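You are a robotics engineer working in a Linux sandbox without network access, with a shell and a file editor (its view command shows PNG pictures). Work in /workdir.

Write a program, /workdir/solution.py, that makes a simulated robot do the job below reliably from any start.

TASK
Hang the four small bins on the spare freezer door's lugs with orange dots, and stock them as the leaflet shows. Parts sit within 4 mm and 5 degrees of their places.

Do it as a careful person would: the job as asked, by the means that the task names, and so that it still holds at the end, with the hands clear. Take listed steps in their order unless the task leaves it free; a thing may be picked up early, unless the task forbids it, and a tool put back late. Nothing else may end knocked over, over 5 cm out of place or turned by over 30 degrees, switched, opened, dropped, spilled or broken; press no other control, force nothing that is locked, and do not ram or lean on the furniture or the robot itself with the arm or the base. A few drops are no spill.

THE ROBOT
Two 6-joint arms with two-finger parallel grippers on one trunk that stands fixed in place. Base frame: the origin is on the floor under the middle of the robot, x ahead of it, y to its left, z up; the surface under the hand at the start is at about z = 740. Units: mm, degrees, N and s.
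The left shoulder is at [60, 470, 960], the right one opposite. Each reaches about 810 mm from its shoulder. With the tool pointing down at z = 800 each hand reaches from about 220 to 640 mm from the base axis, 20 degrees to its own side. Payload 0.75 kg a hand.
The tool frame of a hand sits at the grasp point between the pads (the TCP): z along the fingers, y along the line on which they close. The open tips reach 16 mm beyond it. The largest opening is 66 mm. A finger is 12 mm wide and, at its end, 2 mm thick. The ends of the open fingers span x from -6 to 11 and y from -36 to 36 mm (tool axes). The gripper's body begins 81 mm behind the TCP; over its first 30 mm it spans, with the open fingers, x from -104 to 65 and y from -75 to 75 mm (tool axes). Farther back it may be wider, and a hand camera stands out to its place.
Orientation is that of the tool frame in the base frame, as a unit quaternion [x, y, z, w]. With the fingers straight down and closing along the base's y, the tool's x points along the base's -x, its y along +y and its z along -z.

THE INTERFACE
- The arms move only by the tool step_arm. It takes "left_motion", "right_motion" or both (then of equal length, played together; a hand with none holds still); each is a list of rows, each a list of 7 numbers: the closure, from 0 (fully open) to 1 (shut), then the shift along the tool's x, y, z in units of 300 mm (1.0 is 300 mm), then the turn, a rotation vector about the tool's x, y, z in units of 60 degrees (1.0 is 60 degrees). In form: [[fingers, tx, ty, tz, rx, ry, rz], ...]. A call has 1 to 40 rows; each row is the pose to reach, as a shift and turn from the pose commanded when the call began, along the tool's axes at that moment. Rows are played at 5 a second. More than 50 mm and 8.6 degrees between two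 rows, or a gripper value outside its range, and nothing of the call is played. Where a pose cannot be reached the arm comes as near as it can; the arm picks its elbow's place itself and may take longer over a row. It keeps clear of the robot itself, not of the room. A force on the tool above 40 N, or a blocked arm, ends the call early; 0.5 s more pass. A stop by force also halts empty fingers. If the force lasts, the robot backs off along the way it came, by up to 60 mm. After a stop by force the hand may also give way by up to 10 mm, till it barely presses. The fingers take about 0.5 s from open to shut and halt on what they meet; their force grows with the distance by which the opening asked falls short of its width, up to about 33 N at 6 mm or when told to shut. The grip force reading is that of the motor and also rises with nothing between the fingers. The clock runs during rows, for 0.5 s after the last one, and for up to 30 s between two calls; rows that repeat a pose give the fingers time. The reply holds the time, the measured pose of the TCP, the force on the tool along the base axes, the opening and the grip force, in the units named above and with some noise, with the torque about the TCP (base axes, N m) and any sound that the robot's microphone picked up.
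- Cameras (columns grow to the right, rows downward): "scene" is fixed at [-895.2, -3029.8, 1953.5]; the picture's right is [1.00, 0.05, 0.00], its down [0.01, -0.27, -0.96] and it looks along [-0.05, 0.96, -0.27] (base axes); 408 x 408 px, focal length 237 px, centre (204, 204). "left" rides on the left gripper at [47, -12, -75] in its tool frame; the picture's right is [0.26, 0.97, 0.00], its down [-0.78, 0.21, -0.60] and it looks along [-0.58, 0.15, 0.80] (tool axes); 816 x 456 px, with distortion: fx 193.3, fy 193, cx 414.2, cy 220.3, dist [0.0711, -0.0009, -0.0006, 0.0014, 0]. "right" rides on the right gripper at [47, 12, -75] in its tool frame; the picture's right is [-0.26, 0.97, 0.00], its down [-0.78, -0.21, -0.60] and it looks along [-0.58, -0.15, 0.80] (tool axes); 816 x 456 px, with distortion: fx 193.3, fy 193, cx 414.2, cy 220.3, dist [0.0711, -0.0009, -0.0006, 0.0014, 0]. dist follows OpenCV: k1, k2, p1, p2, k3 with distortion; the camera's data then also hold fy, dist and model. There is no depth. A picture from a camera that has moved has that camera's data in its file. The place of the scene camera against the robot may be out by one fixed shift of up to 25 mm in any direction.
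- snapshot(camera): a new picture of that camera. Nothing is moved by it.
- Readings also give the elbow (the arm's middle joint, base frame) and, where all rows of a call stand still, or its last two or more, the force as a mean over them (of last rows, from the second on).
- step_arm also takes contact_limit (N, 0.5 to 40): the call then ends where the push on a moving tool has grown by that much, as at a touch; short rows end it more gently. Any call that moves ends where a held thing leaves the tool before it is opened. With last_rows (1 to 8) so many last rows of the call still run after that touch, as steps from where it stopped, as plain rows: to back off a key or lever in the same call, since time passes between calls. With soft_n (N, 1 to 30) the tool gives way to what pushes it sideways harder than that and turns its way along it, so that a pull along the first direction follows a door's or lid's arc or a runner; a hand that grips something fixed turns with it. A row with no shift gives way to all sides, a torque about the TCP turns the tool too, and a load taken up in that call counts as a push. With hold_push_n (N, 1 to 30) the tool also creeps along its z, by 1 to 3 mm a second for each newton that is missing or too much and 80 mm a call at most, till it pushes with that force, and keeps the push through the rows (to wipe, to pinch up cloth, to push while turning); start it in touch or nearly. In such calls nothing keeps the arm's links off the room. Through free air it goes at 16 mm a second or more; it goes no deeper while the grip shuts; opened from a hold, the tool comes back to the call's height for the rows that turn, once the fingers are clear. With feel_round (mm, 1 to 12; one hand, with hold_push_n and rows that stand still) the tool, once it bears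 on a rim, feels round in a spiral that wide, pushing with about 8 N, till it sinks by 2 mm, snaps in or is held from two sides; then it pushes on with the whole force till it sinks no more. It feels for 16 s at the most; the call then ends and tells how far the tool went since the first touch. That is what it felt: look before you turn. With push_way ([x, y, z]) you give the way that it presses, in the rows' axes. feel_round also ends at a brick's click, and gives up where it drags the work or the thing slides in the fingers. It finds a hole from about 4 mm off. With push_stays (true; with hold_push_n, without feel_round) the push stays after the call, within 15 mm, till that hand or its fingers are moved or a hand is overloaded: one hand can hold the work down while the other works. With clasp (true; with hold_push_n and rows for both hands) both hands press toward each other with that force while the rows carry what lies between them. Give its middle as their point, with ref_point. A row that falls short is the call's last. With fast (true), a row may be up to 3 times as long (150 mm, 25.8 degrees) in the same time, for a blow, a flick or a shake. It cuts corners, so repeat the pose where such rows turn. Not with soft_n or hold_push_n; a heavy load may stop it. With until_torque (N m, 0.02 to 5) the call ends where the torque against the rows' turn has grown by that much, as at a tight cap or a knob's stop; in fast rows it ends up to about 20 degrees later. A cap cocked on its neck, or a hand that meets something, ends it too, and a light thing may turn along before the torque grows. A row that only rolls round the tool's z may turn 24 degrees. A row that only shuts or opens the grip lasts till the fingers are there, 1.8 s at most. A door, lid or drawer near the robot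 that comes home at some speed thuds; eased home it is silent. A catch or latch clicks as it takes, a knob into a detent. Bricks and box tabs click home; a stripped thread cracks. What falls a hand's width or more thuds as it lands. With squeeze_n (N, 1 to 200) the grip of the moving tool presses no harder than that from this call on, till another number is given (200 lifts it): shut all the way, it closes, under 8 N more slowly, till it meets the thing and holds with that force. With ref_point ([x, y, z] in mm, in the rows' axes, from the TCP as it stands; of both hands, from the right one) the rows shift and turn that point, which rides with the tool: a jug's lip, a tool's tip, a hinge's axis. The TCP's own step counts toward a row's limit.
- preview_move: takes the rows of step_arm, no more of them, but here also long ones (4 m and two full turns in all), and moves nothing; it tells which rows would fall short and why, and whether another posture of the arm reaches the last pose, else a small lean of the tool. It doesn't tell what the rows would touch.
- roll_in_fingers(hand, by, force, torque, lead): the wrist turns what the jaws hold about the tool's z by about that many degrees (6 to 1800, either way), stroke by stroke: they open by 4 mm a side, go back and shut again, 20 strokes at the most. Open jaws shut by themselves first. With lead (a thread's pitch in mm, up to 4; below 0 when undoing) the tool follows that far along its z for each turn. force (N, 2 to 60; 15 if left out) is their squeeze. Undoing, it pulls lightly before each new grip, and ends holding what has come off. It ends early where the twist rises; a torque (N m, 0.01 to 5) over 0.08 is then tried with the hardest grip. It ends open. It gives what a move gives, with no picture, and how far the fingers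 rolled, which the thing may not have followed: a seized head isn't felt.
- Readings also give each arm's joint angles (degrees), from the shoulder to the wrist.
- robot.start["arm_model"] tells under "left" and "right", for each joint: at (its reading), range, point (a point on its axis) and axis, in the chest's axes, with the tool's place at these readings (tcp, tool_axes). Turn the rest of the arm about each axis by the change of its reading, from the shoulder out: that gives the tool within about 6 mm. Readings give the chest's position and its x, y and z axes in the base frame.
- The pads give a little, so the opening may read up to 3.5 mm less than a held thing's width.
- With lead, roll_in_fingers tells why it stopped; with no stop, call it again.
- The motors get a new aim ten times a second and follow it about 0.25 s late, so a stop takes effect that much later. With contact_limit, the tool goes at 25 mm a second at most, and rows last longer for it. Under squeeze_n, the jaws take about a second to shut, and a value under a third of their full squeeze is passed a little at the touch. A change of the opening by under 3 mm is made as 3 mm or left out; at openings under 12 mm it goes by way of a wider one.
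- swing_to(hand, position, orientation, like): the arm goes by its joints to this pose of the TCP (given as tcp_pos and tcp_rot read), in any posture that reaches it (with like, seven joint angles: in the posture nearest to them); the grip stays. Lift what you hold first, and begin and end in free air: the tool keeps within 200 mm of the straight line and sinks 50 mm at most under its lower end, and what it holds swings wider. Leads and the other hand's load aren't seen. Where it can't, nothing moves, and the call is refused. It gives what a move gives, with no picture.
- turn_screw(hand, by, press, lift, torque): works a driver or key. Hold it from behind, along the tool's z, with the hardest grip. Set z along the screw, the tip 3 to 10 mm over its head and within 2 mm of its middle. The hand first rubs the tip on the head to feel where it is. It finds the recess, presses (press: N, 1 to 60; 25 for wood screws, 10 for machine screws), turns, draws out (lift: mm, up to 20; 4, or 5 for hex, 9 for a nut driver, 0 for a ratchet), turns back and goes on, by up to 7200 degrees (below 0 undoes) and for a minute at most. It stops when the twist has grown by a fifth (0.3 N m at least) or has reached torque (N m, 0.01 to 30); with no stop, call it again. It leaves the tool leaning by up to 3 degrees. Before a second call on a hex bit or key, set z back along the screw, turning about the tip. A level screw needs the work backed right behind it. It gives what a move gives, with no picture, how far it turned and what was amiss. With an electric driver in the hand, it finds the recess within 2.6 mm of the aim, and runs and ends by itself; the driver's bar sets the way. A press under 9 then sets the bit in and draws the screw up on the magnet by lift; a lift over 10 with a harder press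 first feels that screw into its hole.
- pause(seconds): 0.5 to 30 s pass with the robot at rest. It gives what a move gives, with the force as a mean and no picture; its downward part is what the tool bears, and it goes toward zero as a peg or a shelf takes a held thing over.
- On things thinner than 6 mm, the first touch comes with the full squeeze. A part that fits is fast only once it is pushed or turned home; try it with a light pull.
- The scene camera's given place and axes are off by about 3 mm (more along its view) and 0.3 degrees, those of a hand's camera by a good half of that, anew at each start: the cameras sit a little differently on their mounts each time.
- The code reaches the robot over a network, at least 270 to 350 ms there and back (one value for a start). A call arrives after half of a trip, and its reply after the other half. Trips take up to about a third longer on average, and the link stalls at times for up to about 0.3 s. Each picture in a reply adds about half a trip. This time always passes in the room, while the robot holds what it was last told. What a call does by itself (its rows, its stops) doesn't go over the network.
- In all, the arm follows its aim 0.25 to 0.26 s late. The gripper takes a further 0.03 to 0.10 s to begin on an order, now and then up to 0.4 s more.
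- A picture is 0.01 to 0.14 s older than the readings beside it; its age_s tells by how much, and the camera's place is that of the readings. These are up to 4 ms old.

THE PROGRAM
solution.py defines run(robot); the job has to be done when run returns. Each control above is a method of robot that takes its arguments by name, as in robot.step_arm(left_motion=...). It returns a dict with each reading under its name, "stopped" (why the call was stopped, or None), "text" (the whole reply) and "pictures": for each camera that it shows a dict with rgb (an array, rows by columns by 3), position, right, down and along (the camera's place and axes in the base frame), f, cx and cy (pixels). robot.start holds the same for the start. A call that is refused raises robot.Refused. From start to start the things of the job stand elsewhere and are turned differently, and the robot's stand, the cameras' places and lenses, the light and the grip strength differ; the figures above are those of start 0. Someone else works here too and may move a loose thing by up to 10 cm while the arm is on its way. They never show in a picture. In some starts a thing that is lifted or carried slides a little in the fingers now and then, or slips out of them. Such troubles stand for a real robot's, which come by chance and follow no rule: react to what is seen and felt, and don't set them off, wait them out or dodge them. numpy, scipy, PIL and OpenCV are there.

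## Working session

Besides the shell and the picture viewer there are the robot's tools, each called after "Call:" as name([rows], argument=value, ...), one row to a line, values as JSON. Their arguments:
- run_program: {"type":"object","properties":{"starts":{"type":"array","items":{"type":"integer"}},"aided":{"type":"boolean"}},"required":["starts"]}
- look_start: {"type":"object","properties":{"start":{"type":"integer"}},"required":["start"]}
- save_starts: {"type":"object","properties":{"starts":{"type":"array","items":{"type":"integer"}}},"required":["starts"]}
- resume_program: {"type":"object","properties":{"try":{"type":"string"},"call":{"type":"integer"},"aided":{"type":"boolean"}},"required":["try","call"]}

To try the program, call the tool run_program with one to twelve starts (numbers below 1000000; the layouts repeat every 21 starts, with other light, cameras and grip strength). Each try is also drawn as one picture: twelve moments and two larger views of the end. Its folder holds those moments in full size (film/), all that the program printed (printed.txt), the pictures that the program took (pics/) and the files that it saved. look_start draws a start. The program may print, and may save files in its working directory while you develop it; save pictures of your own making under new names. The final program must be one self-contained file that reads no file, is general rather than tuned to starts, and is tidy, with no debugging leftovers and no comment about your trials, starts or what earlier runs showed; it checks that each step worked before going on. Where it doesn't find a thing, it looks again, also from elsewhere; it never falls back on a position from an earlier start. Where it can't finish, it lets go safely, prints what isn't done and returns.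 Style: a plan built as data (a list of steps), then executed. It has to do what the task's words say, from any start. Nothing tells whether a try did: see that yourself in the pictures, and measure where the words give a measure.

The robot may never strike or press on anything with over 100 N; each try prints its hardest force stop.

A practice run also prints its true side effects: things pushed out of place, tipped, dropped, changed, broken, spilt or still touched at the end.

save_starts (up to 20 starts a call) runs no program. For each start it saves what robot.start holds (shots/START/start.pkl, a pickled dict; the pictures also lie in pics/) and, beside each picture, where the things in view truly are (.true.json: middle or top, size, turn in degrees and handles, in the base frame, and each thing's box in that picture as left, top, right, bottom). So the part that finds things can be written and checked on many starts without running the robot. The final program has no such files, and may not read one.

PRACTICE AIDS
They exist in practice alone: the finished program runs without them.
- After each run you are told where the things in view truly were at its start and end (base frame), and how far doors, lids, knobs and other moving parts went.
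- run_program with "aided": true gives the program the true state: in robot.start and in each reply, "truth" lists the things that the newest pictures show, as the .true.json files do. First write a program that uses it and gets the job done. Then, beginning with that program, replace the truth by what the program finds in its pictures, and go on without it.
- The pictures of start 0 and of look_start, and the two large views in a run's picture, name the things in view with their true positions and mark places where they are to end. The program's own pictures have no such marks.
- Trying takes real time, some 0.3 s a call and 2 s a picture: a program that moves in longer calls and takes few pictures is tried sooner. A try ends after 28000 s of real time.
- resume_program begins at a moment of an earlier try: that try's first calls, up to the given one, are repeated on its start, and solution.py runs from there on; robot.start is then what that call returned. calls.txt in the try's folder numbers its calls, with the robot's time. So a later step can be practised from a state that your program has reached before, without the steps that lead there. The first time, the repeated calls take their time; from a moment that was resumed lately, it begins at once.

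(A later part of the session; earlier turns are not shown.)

View /workdir/pics/m.png

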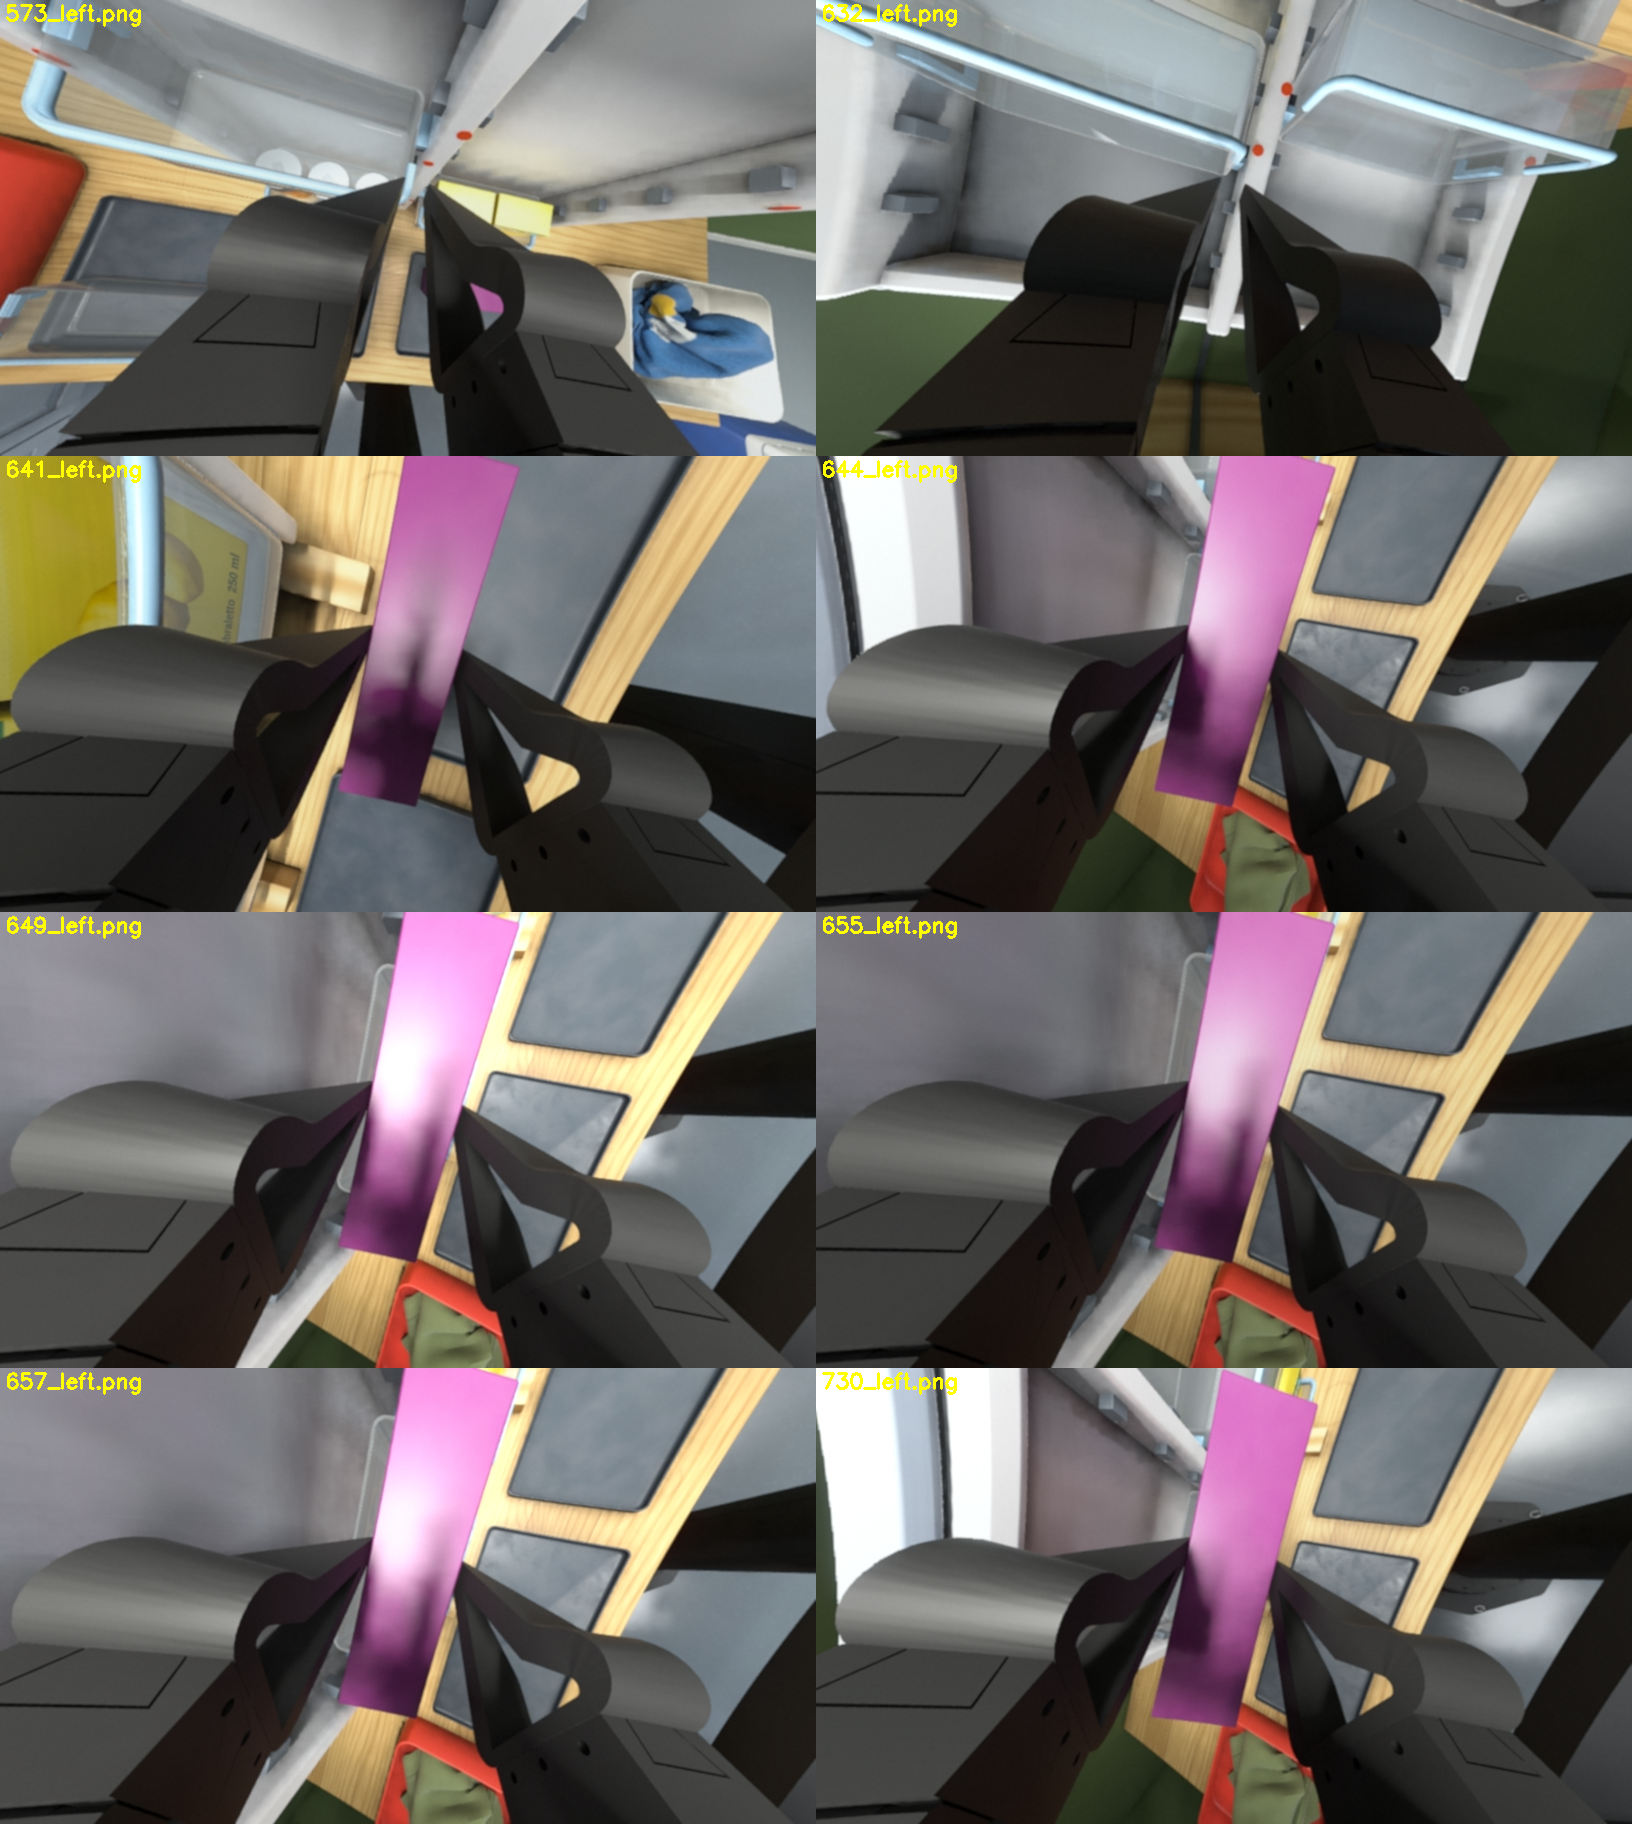

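```bash
cd /workdir; wc -l src/*.py; cat src/i_job.py
```

```text
  129 src/a_geo.py
  105 src/b_solid.py
  133 src/c_shape.py
  145 src/d_view.py
  132 src/e_cal.py
  120 src/f_fit.py
  310 src/g_arm.py
  146 src/h_grasp.py
  629 src/i_job.py
 1849 total
from h_grasp import *

# --------------------------------------------------------------------- job

# Tool poses (x, y, z, heading, pitch, roll) that show the door's dots from many sides, and the table.
DOOR_LOOKS = {
    "left": [(380, 310, 970, 10, 25, 5), (390, 260, 1090, -55, 45, -85), (430, 240, 1110, -55, 30, -80),
             (450, 290, 990, -70, 30, -70), (440, 30, 1010, 5, 20, 50), (350, 30, 1040, -20, 20, 5),
             (300, 110, 1010, 0, 40, -15), (370, 120, 1090, 5, 70, 85), (500, 110, 960, 10, 60, 20)],
    "right": [(380, -120, 1030, 20, 30, 15), (320, -70, 980, -10, 25, -5), (400, 0, 1090, 25, 40, 35),
              (360, 100, 1080, 45, 40, 15), (460, -20, 1010, 45, 40, -25), (430, 10, 1090, 50, 30, 70),
              (400, -60, 1080, 55, 20, 60), (440, -120, 1030, 85, 25, 80), (420, -200, 1000, 60, 55, 90)]}
TABLE_LOOKS = {
    "left": [(330, 170, 1000, -20, 20, 0), (420, 370, 990, -45, 30, -10), (320, 390, 990, -20, 20, 0)],
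    "right": [(310, -30, 960, 20, 30, 0), (440, -150, 970, 55, 30, 20), (370, -170, 1040, 40, 20, 30),
              (280, -170, 1000, 40, 30, 15)]}
CLOSE_LOOKS = [(-85, 0, 25, 0, 45, 0), (-75, 55, 45, -30, 40, 0), (-75, -55, 45, 30, 40, 0)]    # from a thing's top
SIDESTEPS = [(0, 0, 0), (-20, 90, 30), (-20, -90, 30)]    # of all looks, while something is not found
PARKED = {"left": aim((300, 470, 1130), 0, 0), "right": aim((300, -470, 1130), 0, 0)}
FURNITURE = [block((330, 1000), (-900, 900), (690, TABLE + 14)), block((-200, 200), (-600, 600), (600, 850))]
UNSEEN = [block((590, 800), (-200, 450), (700, 1240)), block((300, 900), (-900, 1000), (700, TABLE + 135))]

# How far a thing may be from where it is thought to be: mm along and degrees about its own axes.
ON_TABLE = (6, 6, 0.7, 0.01, 0.01, 6)
ON_DOOR = (6, 5, 2, 0.7, 1.5, 5)
AT_FINGERS = (2, 2, 0.7, 0.3, 0.3, 2)
IN_BIN = (1, 0.5, 0.7)    # the height and the two tilts of goods that stand in a bin
IN_HAND = {BIN: (1.5, 0.3, 1.2, 0.8, 4, 0.7), CAN: (2, 0.5, 3, 2, 5, 2),
           CARTON: (0.8, 1.5, 2, 3, 4, 1), BOX: (0.8, 1.5, 2, 3, 4, 1)}
FAINT, PLAIN = 0.45, 0.55    # shares of its outline that a half hidden and a free standing thing must show
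ALLOWED = 4.0     # mm and degrees that a thing may be off its place
TOLERANCE = {CAN: 2.0, CARTON: 2.0, BOX: 2.4}    # mm across the floor from which on goods are nudged nearer
PRESS = 8.0       # N beyond a thing's weight under which a fingertip drags it along
NUDGES, TRIES = 8, 18    # at most, for one thing and for one step

Move = collections.namedtuple("Move", "value arm thing pose grasp")
NO_MOVE = Move(-np.inf, None, None, None, None)
DETOUR = {BIN: 8.5, CAN: 5, CARTON: 4, BOX: 4}    # mm of room that setting it down on the way must gain


class Job:
    """What is known of the table and the door, and the skills that change them."""

    def __init__(self, robot, plan):
        self.wanted = collections.Counter(step.shape for step in plan)
        self.troubles = (Trouble, robot.Refused)
        self.arms = [Arm(robot, hand) for hand in ("left", "right")]
        self.door, self.levels, self.things = None, None, []
        self.span, self.grounds = (np.inf, -np.inf), []
        self.sure = False    # whether all things are where they are thought to be

    # ---- the room

    def screens(self, but=None):
        """The solids that may hide a thing."""
        return ([solid.moved(self.door) for solid in DOOR_BODY]
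                + [solid for thing in self.things if thing is not but and thing.shape is not BIN
                   for solid in thing.solids])

    def obstacles(self, arm, but=None):
        """The solids to keep off. Beyond the span of the job's things, clutter is assumed."""
        if not self.things:
            return FURNITURE + UNSEEN
        clutter = [block((330, 1000), ys, (TABLE, TABLE + height)) for margin, height in ((17, 78), (45, 135))
                   for ys in ((-900, self.span[0] - margin), (self.span[1] + margin, 1000))]
        return (FURNITURE + clutter + [solid.moved(self.door) for solid in DOOR_BODY + DOOR_PARTS]
                + [solid for thing in self.things if thing not in (but, arm.held) for solid in thing.solids])

    def leave(self, arm, goal):
        """Take an empty hand to a pose high over the table."""
        solids = self.obstacles(arm)
        if arm.tool[2, 3] < TABLE + 180:
            arm.rise(solids + UNSEEN[1:])
        arm.travel(goal, solids)

    def take_turn(self, arm=None):
        """Park the arms but this one."""
        for other in self.arms:
            if other is not arm and norm(other.tool[:3, 3] - PARKED[other.hand][:3, 3]) > 40:
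                self.leave(other, PARKED[other.hand])

    def is_free(self, arm, goal):
        """Whether an empty hand reaches a pose and has room there."""
        joints = arm.calibration.joints(goal)
        return joint_room(joints) > 0 and arm.clearance(joints, self.obstacles(arm), arm.skin()) > 12

    def tour(self, arm, looks, sidestep):
        """Pictures from those of the looks that are free."""
        self.take_turn(arm)
        views = []
        for look in looks:
            goal = aim(np.add(look[:3], sidestep), *look[3:])
            if self.is_free(arm, goal):
                self.leave(arm, goal)
                if arm.closure < 1:
                    arm.grip(0)
                views.append(arm.look())
        return views

    def calibrate(self, arm):
        """Find the door, calibrate an arm on it, and return the pictures taken."""
        views = []
        for sidestep in SIDESTEPS:
            views += self.tour(arm, DOOR_LOOKS[arm.hand] + TABLE_LOOKS[arm.hand], sidestep)
            with contextlib.suppress(Trouble):
                self.door, self.levels = arm.calibration.settle(views, self.door)
                return views
        raise Trouble(f"the {arm.hand} camera does not find the door's orange dots")

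    def survey(self):
        """Calibrate both arms, and find the door and all loose things."""
        self.find([view for arm in self.arms for view in self.calibrate(arm)])
        if not self.sure:
            self.review()
        self.note_grounds()

    def note_grounds(self):
        """Take the ground under and between the bins, and that of the goods, to be flat: its outline and height."""
        for shapes in [BIN], [CAN, CARTON, BOX]:
            things = [thing for thing in self.things if thing.shape in shapes]
            height = np.median([thing.pose[2, 3] for thing in things] or TABLE)
            points = [apply(thing.pose, thing.shape.skin) * [1, 1, 0] + z * UP
                      for thing in things if abs(thing.pose[2, 3] - height) < 2 for z in (TABLE - 9, TABLE + 120)]
            self.grounds += [(Solid(np.vstack(points)), height)] if points else []

    def find(self, views):
        """Find the loose things anew in the pictures."""
        before, self.things = self.things, [thing for thing in self.things if thing.step]
        for shape, count in (self.wanted - collections.Counter(thing.shape for thing in self.things)).items():
            poses = [thing.pose for thing in before if thing.shape is shape and not thing.step]
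            poses = [pose for pose in poses if pose[2, 3] < TABLE + 8]
            poses += guesses(shape, views, self.screens(), count + 5)
            fits = [Fit(shape, pose, best_views(views, apply(pose, shape.coat[:, :3]), self.screens()),
                        (8, 8, 3, 0.01, 0.01, 8), self.screens()) for pose in poses]
            for fit in sorted(fits, key=lambda fit: -fit.edges * fit.colour):
                others = [solid for thing in self.things for solid in thing.solids]
                inner = apply(fit.pose, shape.skin - 1.5 * unit(shape.skin - shape.middle[:3, 3]))
                if count and fit.edges > 0.6 and least_gap(inner, others) > -0.7:
                    self.things.append(Thing(shape, fit.pose))
                    count -= 1
        for thing in self.things:
            ys = apply(thing.pose, thing.shape.skin)[:, 1]
            self.span = min(self.span[0], ys.min()), max(self.span[1], ys.max())
        self.sure = len(self.things) == self.wanted.total()

    def review(self):
        """Look over the table again, from more and more places until all things are found."""
        views = []
        for sidestep in SIDESTEPS:
            views += [view for arm in self.arms for view in self.tour(arm, TABLE_LOOKS[arm.hand], sidestep)]
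            self.find(views)
            if self.sure:
                return
        self.sure = True

    def standing(self, thing):
        """The pose of goods that stand on their bin's floor, where they were last seen."""
        middle = shift((self.place_of(thing.step) @ thing.shape.middle)[:3, 3] - self.miss(thing))
        return middle @ turn("y", -SLOPE) @ turn("z", heading_of(thing.pose)) @ inv(thing.shape.middle)

    def measure(self, arm, thing, spread, views=(), least=FAINT):
        """Look at a thing from where the arm is, note its pose, and return how far that has changed."""
        views, shape, pivot = views or [arm.look()], thing.shape, None
        if thing is arm.held:
            thing.pose, shape = arm.tool @ arm.hold, shape.gripped
            pivot = thing.pose @ shift(apply(inv(arm.hold), PADS))
        elif thing.step and shape is not BIN:
            thing.pose, spread = self.standing(thing), spread[:2] + IN_BIN + spread[5:]
        spread = np.multiply(spread, [1] * 5 + [bool(shape.symmetry) or 0.01])
        fit = Fit(shape, thing.pose, views, spread, self.screens(thing), pivot)
        if fit.edges < 0.6 or shape.apart(thing.pose, fit.pose) > 3:
            wider = Fit(shape, thing.pose, views, 2.5 * spread, self.screens(thing), pivot)
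            fit = wider if wider.edges > fit.edges + 0.06 else fit
        if fit.edges < least:
            raise Trouble(f"the {shape.name} is not where it should be")
        change, thing.pose = shape.apart(thing.pose, fit.pose), fit.pose
        thing.seen = thing is not arm.held
        if thing is arm.held:
            arm.hold = inv(arm.tool) @ fit.pose
        return change

    def glance(self, *arguments, **options):
        """Measure a thing if it shows well enough, and else keep to what is known."""
        try:
            return self.measure(*arguments, **options)
        except Trouble:
            return 0.0

    def inspect(self, thing):
        """Look for a thing on the door from more and more sides. If it is not there, it is lost."""
        top, views = apply(thing.pose, thing.shape.size * UP), []
        for arm in sorted(self.arms, key=lambda arm: norm(arm.tool[:3, 3] - top)):
            views += self.tour(arm, CLOSE_LOOKS, top)
            with contextlib.suppress(Trouble):
                if views:
                    self.measure(arm, thing, ON_DOOR, views)
                    return
        self.things.remove(thing)
        raise Trouble(f"the {thing.shape.name} is not on the door")

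    # ---- choosing

    def best_way(self, arm, solids, hold, opening, ways):
        """The value of the roomiest way for a thing held so, and that way."""
        tools = np.array([way.poses[::-1] for way in ways]) @ inv(hold)
        value, index = arm.easiest(np.concatenate([tools, tools[:, :1] @ LEAVING], axis=1),
                                   np.array([way.cost for way in ways]), solids, opening, -3 if arm.held else 0)
        return value, None if index is None else ways[index]

    def endings(self, thing, grasps, ways):
        """The arms and grasps with which a thing can go one of the ways, best first."""
        found = []
        for arm in self.arms:
            solids = self.obstacles(arm, thing)
            for grasp in grasps[thing.shape]:
                value, way = self.best_way(arm, solids, inv(grasp.lifted), grasp.going, ways)
                if way:
                    found.append((value - grasp.cost, arm, grasp, way))
        return sorted(found, key=lambda ending: -ending[0])

    def best_move(self, thing, poses, endings, worth=-np.inf):
        """The best move, if it beats that worth, that takes a thing from one of the poses to one of the endings."""
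        best, poses = NO_MOVE, np.vstack([twins(thing.shape, pose) for pose in poses])
        solids = {arm: self.obstacles(arm, thing) for arm in self.arms}
        lift, least = (0, -0.5) if thing.step else (25, 2.5)
        for value, arm, grasp, way in endings:
            if value <= worth:
                break
            tools = poses @ grasp.pose
            swing = abs(arm.calibration.joints(tools) - arm.calibration.joints(way.poses[0] @ grasp.pose))
            ease, index = arm.easiest(np.stack([tools, tools @ BACK_OFF, shift(0, 0, lift) @ tools], axis=1),
                                      0.012 * np.nansum(swing, axis=1), solids[arm], grasp.coming, least)
            if value + 0.8 * (ease - AMPLE) > worth:
                worth = value + 0.8 * (ease - AMPLE)
                best = Move(worth, arm, thing, poses[index], grasp)
        return best

    def staging_poses(self, thing):
        """Free poses on the flat ground that things have stood on."""
        others = [solid for other in self.things if other is not thing for solid in other.solids]
        turns = turn("z", (0, -20, 20, -40, -60) if thing.shape.symmetry else (0,))
        poses = []
        for ground, height in self.grounds:
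            xs, ys, _ = map(np.arange, ground.corners.min(axis=0), ground.corners.max(axis=0), (14, 24, 1))
            poses += [pose for x, y in itertools.product(xs, ys) for pose in shift(x, y, height) @ turns
                      if ground.gap(apply(pose, thing.shape.skin)).max() < 3
                      and least_gap(apply(pose, thing.shape.skin), others, 13) > 12]
        return poses

    def choose(self, things, ways):
        """A move of one of the things toward its place, and the ways for that move.

        A thing that is awkward to take straight there is first set down where it is easier to take.
        """
        endings = self.endings(things[0], CARRYING, ways)
        best = max((self.best_move(thing, [thing.pose], endings) for thing in things), key=lambda move: move.value)
        worth, chosen, detour = best.value, ways, DETOUR[things[0].shape]
        for thing in things if endings and worth < endings[0][0] - detour else ():
            poses = self.staging_poses(thing)
            for _ in range(4):
                later = self.best_move(thing, poses, endings, worth + detour) if poses else NO_MOVE
                if later is NO_MOVE:
                    break
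                down = ways_down(thing.shape, later.pose)
                move = self.best_move(thing, [thing.pose], self.endings(thing, PASSING, down), worth)
                both = min(later.value - detour, move.value) - 0.1 * (AMPLE - move.value)
< truncated lines 278-341 >
        arm.settle(goal, arm.hold[:3, 3], tolerance, heights)

    def set_down(self, arm, way, ways=()):
        """Aim the held thing just over the floor and lower it, again and again until it lands well; let it go."""
        thing, offset = arm.held, -0.5 * UP
        ways = [other for other in ways if abs(heading_of(inv(other.poses[-1]) @ way.poses[-1])) < 1]
        for pose in way.poses[1:-2]:
            self.steer(arm, pose, 1.8)
        for count in range(6):
            arm.load = -thing.shape.weight * UP
            self.steer(arm, way.poses[-2], 1.5)
            if thing.step:
                if self.glance(arm, thing, IN_HAND[thing.shape]) > 1.5:
                    way = self.way_for(arm, ways)
                self.steer(arm, way.poses[-2], 0.9)
            arm.glide(shift(offset) @ way.poses[-1] @ inv(arm.hold), speed=4, free=False)
            arm.bear(0 * UP)
            if thing.step:
                self.glance(arm, thing, IN_HAND[thing.shape])
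            miss = (way.poses[-1] - arm.tool @ arm.hold)[:3, 3]
            if norm(miss * [0.6, 1, 0.5]) < (1.5 + 0.2 * count if thing.step else 4):
                break
            offset = np.clip(offset + 0.6 * miss, -3, 3)
        if abs(miss[2]) > 8:
            raise Trouble(f"the {thing.shape.name} does not go down")
        self.let_go(arm, way.rest)

    def hang(self, arm, place):
        """Lead the bin in by the corner that is held, feel for the rib, push it home and lower it."""
        side, opening = np.sign(inv(arm.hold)[1, 3]), arm.opening

        def pose(near, far, across=0.0, height=RAISED):
            yaw = np.degrees(np.arctan2(side * (far - near), 176))
            return place @ shift((near + far) / 2 + 36, side * across, height) @ turn("z", yaw) @ shift(-36, 0, 0)

        def push(*poses):
            arm.glide(*(pose @ inv(arm.hold) for pose in poses), speed=5, free=False)
            if (inv(poses[-1]) @ arm.tool @ arm.hold)[0, 3] < -8 or arm.opening > opening + 0.25:
                raise Trouble("the bin catches on the door")

        self.steer(arm, pose(-39, -50, -3))
        push(pose(-26, -38, -3), pose(-26, -38, 3))
        push(pose(-25, -25, 2))
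        self.glance(arm, arm.held, IN_HAND[BIN])
        self.steer(arm, pose(-24, -24, 1), 1.5, heights=0.7)
        push(pose(-5, -5))
        self.glance(arm, arm.held, IN_HAND[BIN])
        self.steer(arm, pose(-3, -3, side * DRIFT))
        push(pose(1.5, 2.5, side * DRIFT))
        push(pose(1.5, 2.5, side * DRIFT, -2))
        arm.bear(0 * UP)
        self.let_go(arm, place)

    def let_go(self, arm, rest):
        """Open the fingers as far as there is room, draw back, and look for the thing at its rest pose."""
        thing = arm.held
        wider = [opening for opening in arm.grasp.going + np.array([3, 6]) if opening <= FULL_OPENING
                 and arm.clearance(arm.joints, self.obstacles(arm), hand_skin(opening)) > 2]
        arm.grip(max(wider, default=arm.grasp.going), rows=5)
        arm.held, thing.pose = None, rest
        arm.withdraw(arm.tool @ BACK_OFF, 8)
        self.check(arm, thing)

    def check(self, arm, thing):
        """See where a thing has come to rest, and its neighbours too."""
        views, top = [arm.look()], apply(thing.pose, thing.shape.size * UP)
        if thing.step and thing.shape is CAN and views[0].pose[2, 3] < top[2] + 30:    # its lid tells its place best
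            views = self.tour(arm, CLOSE_LOOKS, top) or views
        self.measure(arm, thing, ON_DOOR if thing.step else ON_TABLE, views)
        for other in self.things:
            if other is not thing and other.shape is thing.shape and norm((other.pose - thing.pose)[:3, 3]) < 100:
                self.glance(arm, other, AT_FINGERS, views, least=0.7)

    def clear_hands(self):
        """Back out of a trouble, and put what is held down on the table."""
        for arm in self.arms:
            if arm.held:
                arm.grip(0, arm.held.shape.squeeze, rows=7)
                arm.held.step = None
                arm.held = arm.held if arm.grips(arm.held.shape) else None
            arm.load = (-arm.held.shape.weight if arm.held else 0) * UP
            if arm.trail and not arm.held and arm.grasp:
                arm.grip(arm.grasp.going)
            arm.retrace()
            if arm.held:
                thing = arm.held
                arm.rise(self.obstacles(arm))
                self.glance(arm, thing, IN_HAND[thing.shape])
                way = self.way_for(arm, [
                    way._replace(cost=0.01 * norm(pose[:3, 3] - thing.pose[:3, 3]) + 5 * (pose is thing.home))
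                    for pose in [thing.home] + self.staging_poses(thing) for way in ways_down(thing.shape, pose)])
                arm.travel(way.poses[0] @ inv(arm.hold), self.obstacles(arm))
                self.set_down(arm, way)

    # ---- the steps

    def place_of(self, step):
        """The pose at which the step's thing is to end."""
        height = LUG_HEIGHTS[self.levels[step.column][step.level]] - HOOK_HEIGHT
        place = self.door @ shift(BIN_DEPTH, COLUMNS[step.column], height)
        if step.shape is BIN:
            return place
        holder = min((thing.pose for thing in self.things if thing.shape is BIN),
                     key=lambda pose: norm(pose[:3, 3] - place[:3, 3]))
        return place @ shift(0, step.across + np.clip(0.6 * (inv(place) @ holder)[1, 3], -1.5, 1.5), FLOOR)

    def bring(self, step, setbacks):
        """Take a loose thing to the step's place, or nearer to it."""
        if not self.sure:
            self.review()
        place = self.place_of(step)
        outward = np.sign(step.across) * (step.shape is CARTON)    # no finger fits between cartons to part them
        ways = ways_in(step.shape, place @ shift(0, outward, 0), setbacks)
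        loose = [thing for thing in self.things if thing.shape is step.shape and not thing.step]
        if not loose:
            raise Trouble(f"no loose {step.shape.name} is in sight")
        move, chosen = self.choose(loose, ways)
        self.pick(move, 25)
        way = self.carry(move.arm, chosen)
        move.thing.step = step if chosen is ways else None
        if move.thing.step and step.shape is BIN:
            self.hang(move.arm, place)
        else:
            self.set_down(move.arm, way, chosen)

    def miss(self, thing):
        """The level shift that would bring a thing's middle to its place."""
        return ((self.place_of(thing.step) - thing.pose) @ thing.shape.middle)[:3, 3] * [1, 1, 0]

    def askew(self, thing):
        """The turn, in degrees, that would square a pack with its place."""
        return thing.shape.symmetry and (heading_of(inv(thing.pose) @ self.place_of(thing.step)) + 90) % 180 - 90

    def wants_nudge(self, thing):
        error = max(norm(self.miss(thing)), 0.75 * abs(self.askew(thing)))
        return thing.nudges < NUDGES and error > TOLERANCE[thing.shape] + 0.2 * thing.nudges

    def reach_for(self, thing, spot, touches, away, stroke):
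        """Bring shut fingertips to a spot beside the middle of a thing's top; return the arm and its pose there."""
        def at_spot():
            return shift(apply(thing.pose, thing.shape.size * UP) + spot)

        tools, costs = map(np.array, zip(*touches))
        solids, touching = self.obstacles(self.arms[0]), at_spot() @ tools
        runs = np.stack([touching, shift(1.4 * min(norm(self.miss(thing)), 5) * stroke) @ touching,
                         shift(away) @ touching, shift(away) @ touching @ BACK_OFF], axis=1)
        free = [least_gap(apply(run[-1], hand_skin(FULL_OPENING)), solids) > 4 for run in runs]
        choices = [(*arm.easiest(runs[free], costs[free], self.obstacles(arm, thing),
                                 opening=0, least=1, bend=STRETCHED), arm) for arm in self.arms]
        _, index, arm = max(choices, key=lambda choice: choice[0])
        if index is None:
            raise Trouble(f"no fingertip reaches the {thing.shape.name}")
        self.take_turn(arm)
        arm.grasp = None
        arm.grip(0)
        arm.travel(runs[free][index, -1], solids)
        arm.grip(FULL_OPENING, rows=5)
        self.measure(arm, thing, ON_DOOR)
        goal, thing.seen = at_spot() @ tools[free][index], False
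        arm.grip(0, rows=5)
        arm.glide(shift(away) @ goal)
        arm.settle(shift(away) @ goal, TIPS, 1.2, heights=0.7)
        arm.glide(goal, speed=3, free=False)
        return arm, goal

    def shove(self, thing, way):
        """Push a thing along and square: inward low on its front, else with a slanting finger on its top's edge."""
        toward, reach = way, thing.shape.size[0] / 2
        if thing.shape.symmetry:
            axis = abs(way @ thing.pose[:3, :2]).argmax()
            toward = unit(thing.pose[:3, axis] * [1, 1, 0]) * np.sign(way @ thing.pose[:3, axis])
            reach = thing.shape.size[axis] / 2
        depth, away, stroke = 2.5, 7 * UP, 0.3 * toward - 0.25 * UP
        if toward[0] > 0.7:
            depth, away, stroke = thing.shape.size[2] - RIM[1] - 6, -6 * toward, 0.7 * toward
        arm, goal = self.reach_for(thing, -reach * toward, shoves(toward, depth), away, stroke)
        for _ in range(8):
            left, askew = self.miss(thing) @ toward, self.askew(thing)
            left = max(left, min(abs(askew) - 1, left + 2.5))
            if left < 1:
                break
            goal = shift(min(left, 4) * stroke) @ goal
            arm.glide(shift(np.clip(4 * askew, -9, 9) * np.cross(toward, UP)) @ goal, speed=3, free=False)
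            self.measure(arm, thing, AT_FINGERS)
            thing.seen = False
        return arm, away

    def drag(self, thing, way):
        """Draw a thing along under the fingertips."""
        arm, _ = self.reach_for(thing, -UP, presses(way), 7 * UP, way)
        move, press = self.miss(thing), PRESS + thing.shape.weight + min(thing.nudges, 4)
        if move @ way > 1.5:
            arm.draw(move + thing.slack * way, press, 0.2 * (press + thing.shape.weight))
            thing.pose = shift(0.7 * move) @ thing.pose
        return arm, 7 * UP

    def nudge(self, thing):
        """Move goods that stand off their place. Cartons are too low for the pads to reach their tops."""
        miss = self.miss(thing)
        depth_first = norm(miss) < TOLERANCE[thing.shape] or thing.shape is CARTON and abs(miss[0]) > 1.7
        way = unit(np.array([miss[0] + 1, 0, 0]) if depth_first else miss)
        shoved = way[0] > 0.7 or thing.shape is CARTON or abs(self.askew(thing)) > 3
        thing.nudges += 1
        arm, away = (self.shove if shoved else self.drag)(thing, way)
        arm.glide(shift(1.4 * away) @ arm.tool, speed=4)
        arm.withdraw(arm.tool @ BACK_OFF, 10)
        arm.grip(FULL_OPENING, rows=5)
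        self.check(arm, thing)
        thing.slack = np.clip(thing.slack + min(self.miss(thing) @ way, 2.5), 0, 5)

    def rehang(self, thing):
        """Lift a bin that hangs badly off its lugs and hang it again, unless it is stocked."""
        place = self.place_of(thing.step)
        if any(other is not thing and norm(other.pose[:3, 3] - place[:3, 3]) < 80 for other in self.things):
            return False
        move = self.best_move(thing, [thing.pose], self.endings(thing, UNHOOKING, [Way([place], place, 0)]))
        if move is not NO_MOVE:
            self.pick(move, RAISED + place[2, 3] - thing.pose[2, 3])
            self.hang(move.arm, place)
        return move is not NO_MOVE

    def error(self, step):
        """How far the step's thing was seen from its place, in mm or degrees; and that thing."""
        for thing in self.things:
            if thing.step is step:
                place = self.place_of(step)
                if step.shape is BIN:    # at its right height, the ribs and lugs leave it no play to speak of
                    place = place @ shift(np.clip((inv(place) @ thing.pose)[:3, 3], (-2.5, -4, 0), (2.5, 4, 0)))
                    return step.shape.apart(thing.pose, place), thing
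                return max(norm(self.miss(thing)), abs(self.askew(thing))), thing
        return np.inf, None

    def perform(self, step):
        """Work on a step until a look shows that it is done."""
        setbacks = collections.Counter()
        for _ in range(TRIES):
            try:
                self.clear_hands()
                error, thing = self.error(step)
                if not thing:
                    self.bring(step, setbacks.total())
                elif not thing.seen:
                    self.inspect(thing)
                elif step.shape is BIN:
                    if error < ALLOWED or not self.rehang(thing):
                        break
                elif self.wants_nudge(thing):
                    self.nudge(thing)
                else:
                    break
            except self.troubles as trouble:
                print(f"To {step.words}: {trouble}.")
                self.sure = False
                setbacks[str(trouble)] += 1
                if setbacks[str(trouble)] > 5:
                    break
        if self.error(step)[0] > ALLOWED * (1.5 if step.shape is BIN else 3):
            raise Trouble(f"could not {step.words}")

    def finish(self):
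        """Leave both hands empty, open and clear."""
        with contextlib.suppress(*self.troubles):
            self.clear_hands()
        for arm in self.arms:
            if not arm.held:
                with contextlib.suppress(*self.troubles):
                    self.leave(arm, PARKED[arm.hand])
                    arm.grip(FULL_OPENING)


LEFT, RIGHT = LOWER, UPPER = 0, 1
Step = collections.namedtuple("Step", "words shape column level across")
PLAN = [
    Step("hang the lower left bin", BIN, LEFT, LOWER, 0),
    Step("hang the lower right bin", BIN, RIGHT, LOWER, 0),
    Step("stand the left can in the lower left bin", CAN, LEFT, LOWER, 56.5),
    Step("stand the middle can in the lower left bin", CAN, LEFT, LOWER, 0),
    Step("stand the right can in the lower left bin", CAN, LEFT, LOWER, -56.5),
    Step("stand the left carton in the lower right bin", CARTON, RIGHT, LOWER, 42),
    Step("stand the right carton in the lower right bin", CARTON, RIGHT, LOWER, -42),
    Step("hang the upper left bin", BIN, LEFT, UPPER, 0),
    Step("hang the upper right bin", BIN, RIGHT, UPPER, 0),
    Step("stand the box in the upper left bin", BOX, LEFT, UPPER, 0),
]


def run(robot):
    job = Job(robot, PLAN)
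    try:
        job.survey()
        for count, step in enumerate(PLAN):
            job.perform(step)
            for earlier in PLAN[:count]:
                job.perform(earlier)
    except job.troubles as trouble:
        print(f"Giving up: {trouble}.")
    job.finish()
    undone = [step.words for step in PLAN if job.error(step)[0] > ALLOWED]
    print("Not done: " + "; ".join(undone) + "." if undone else "All bins are hung and stocked.")
```

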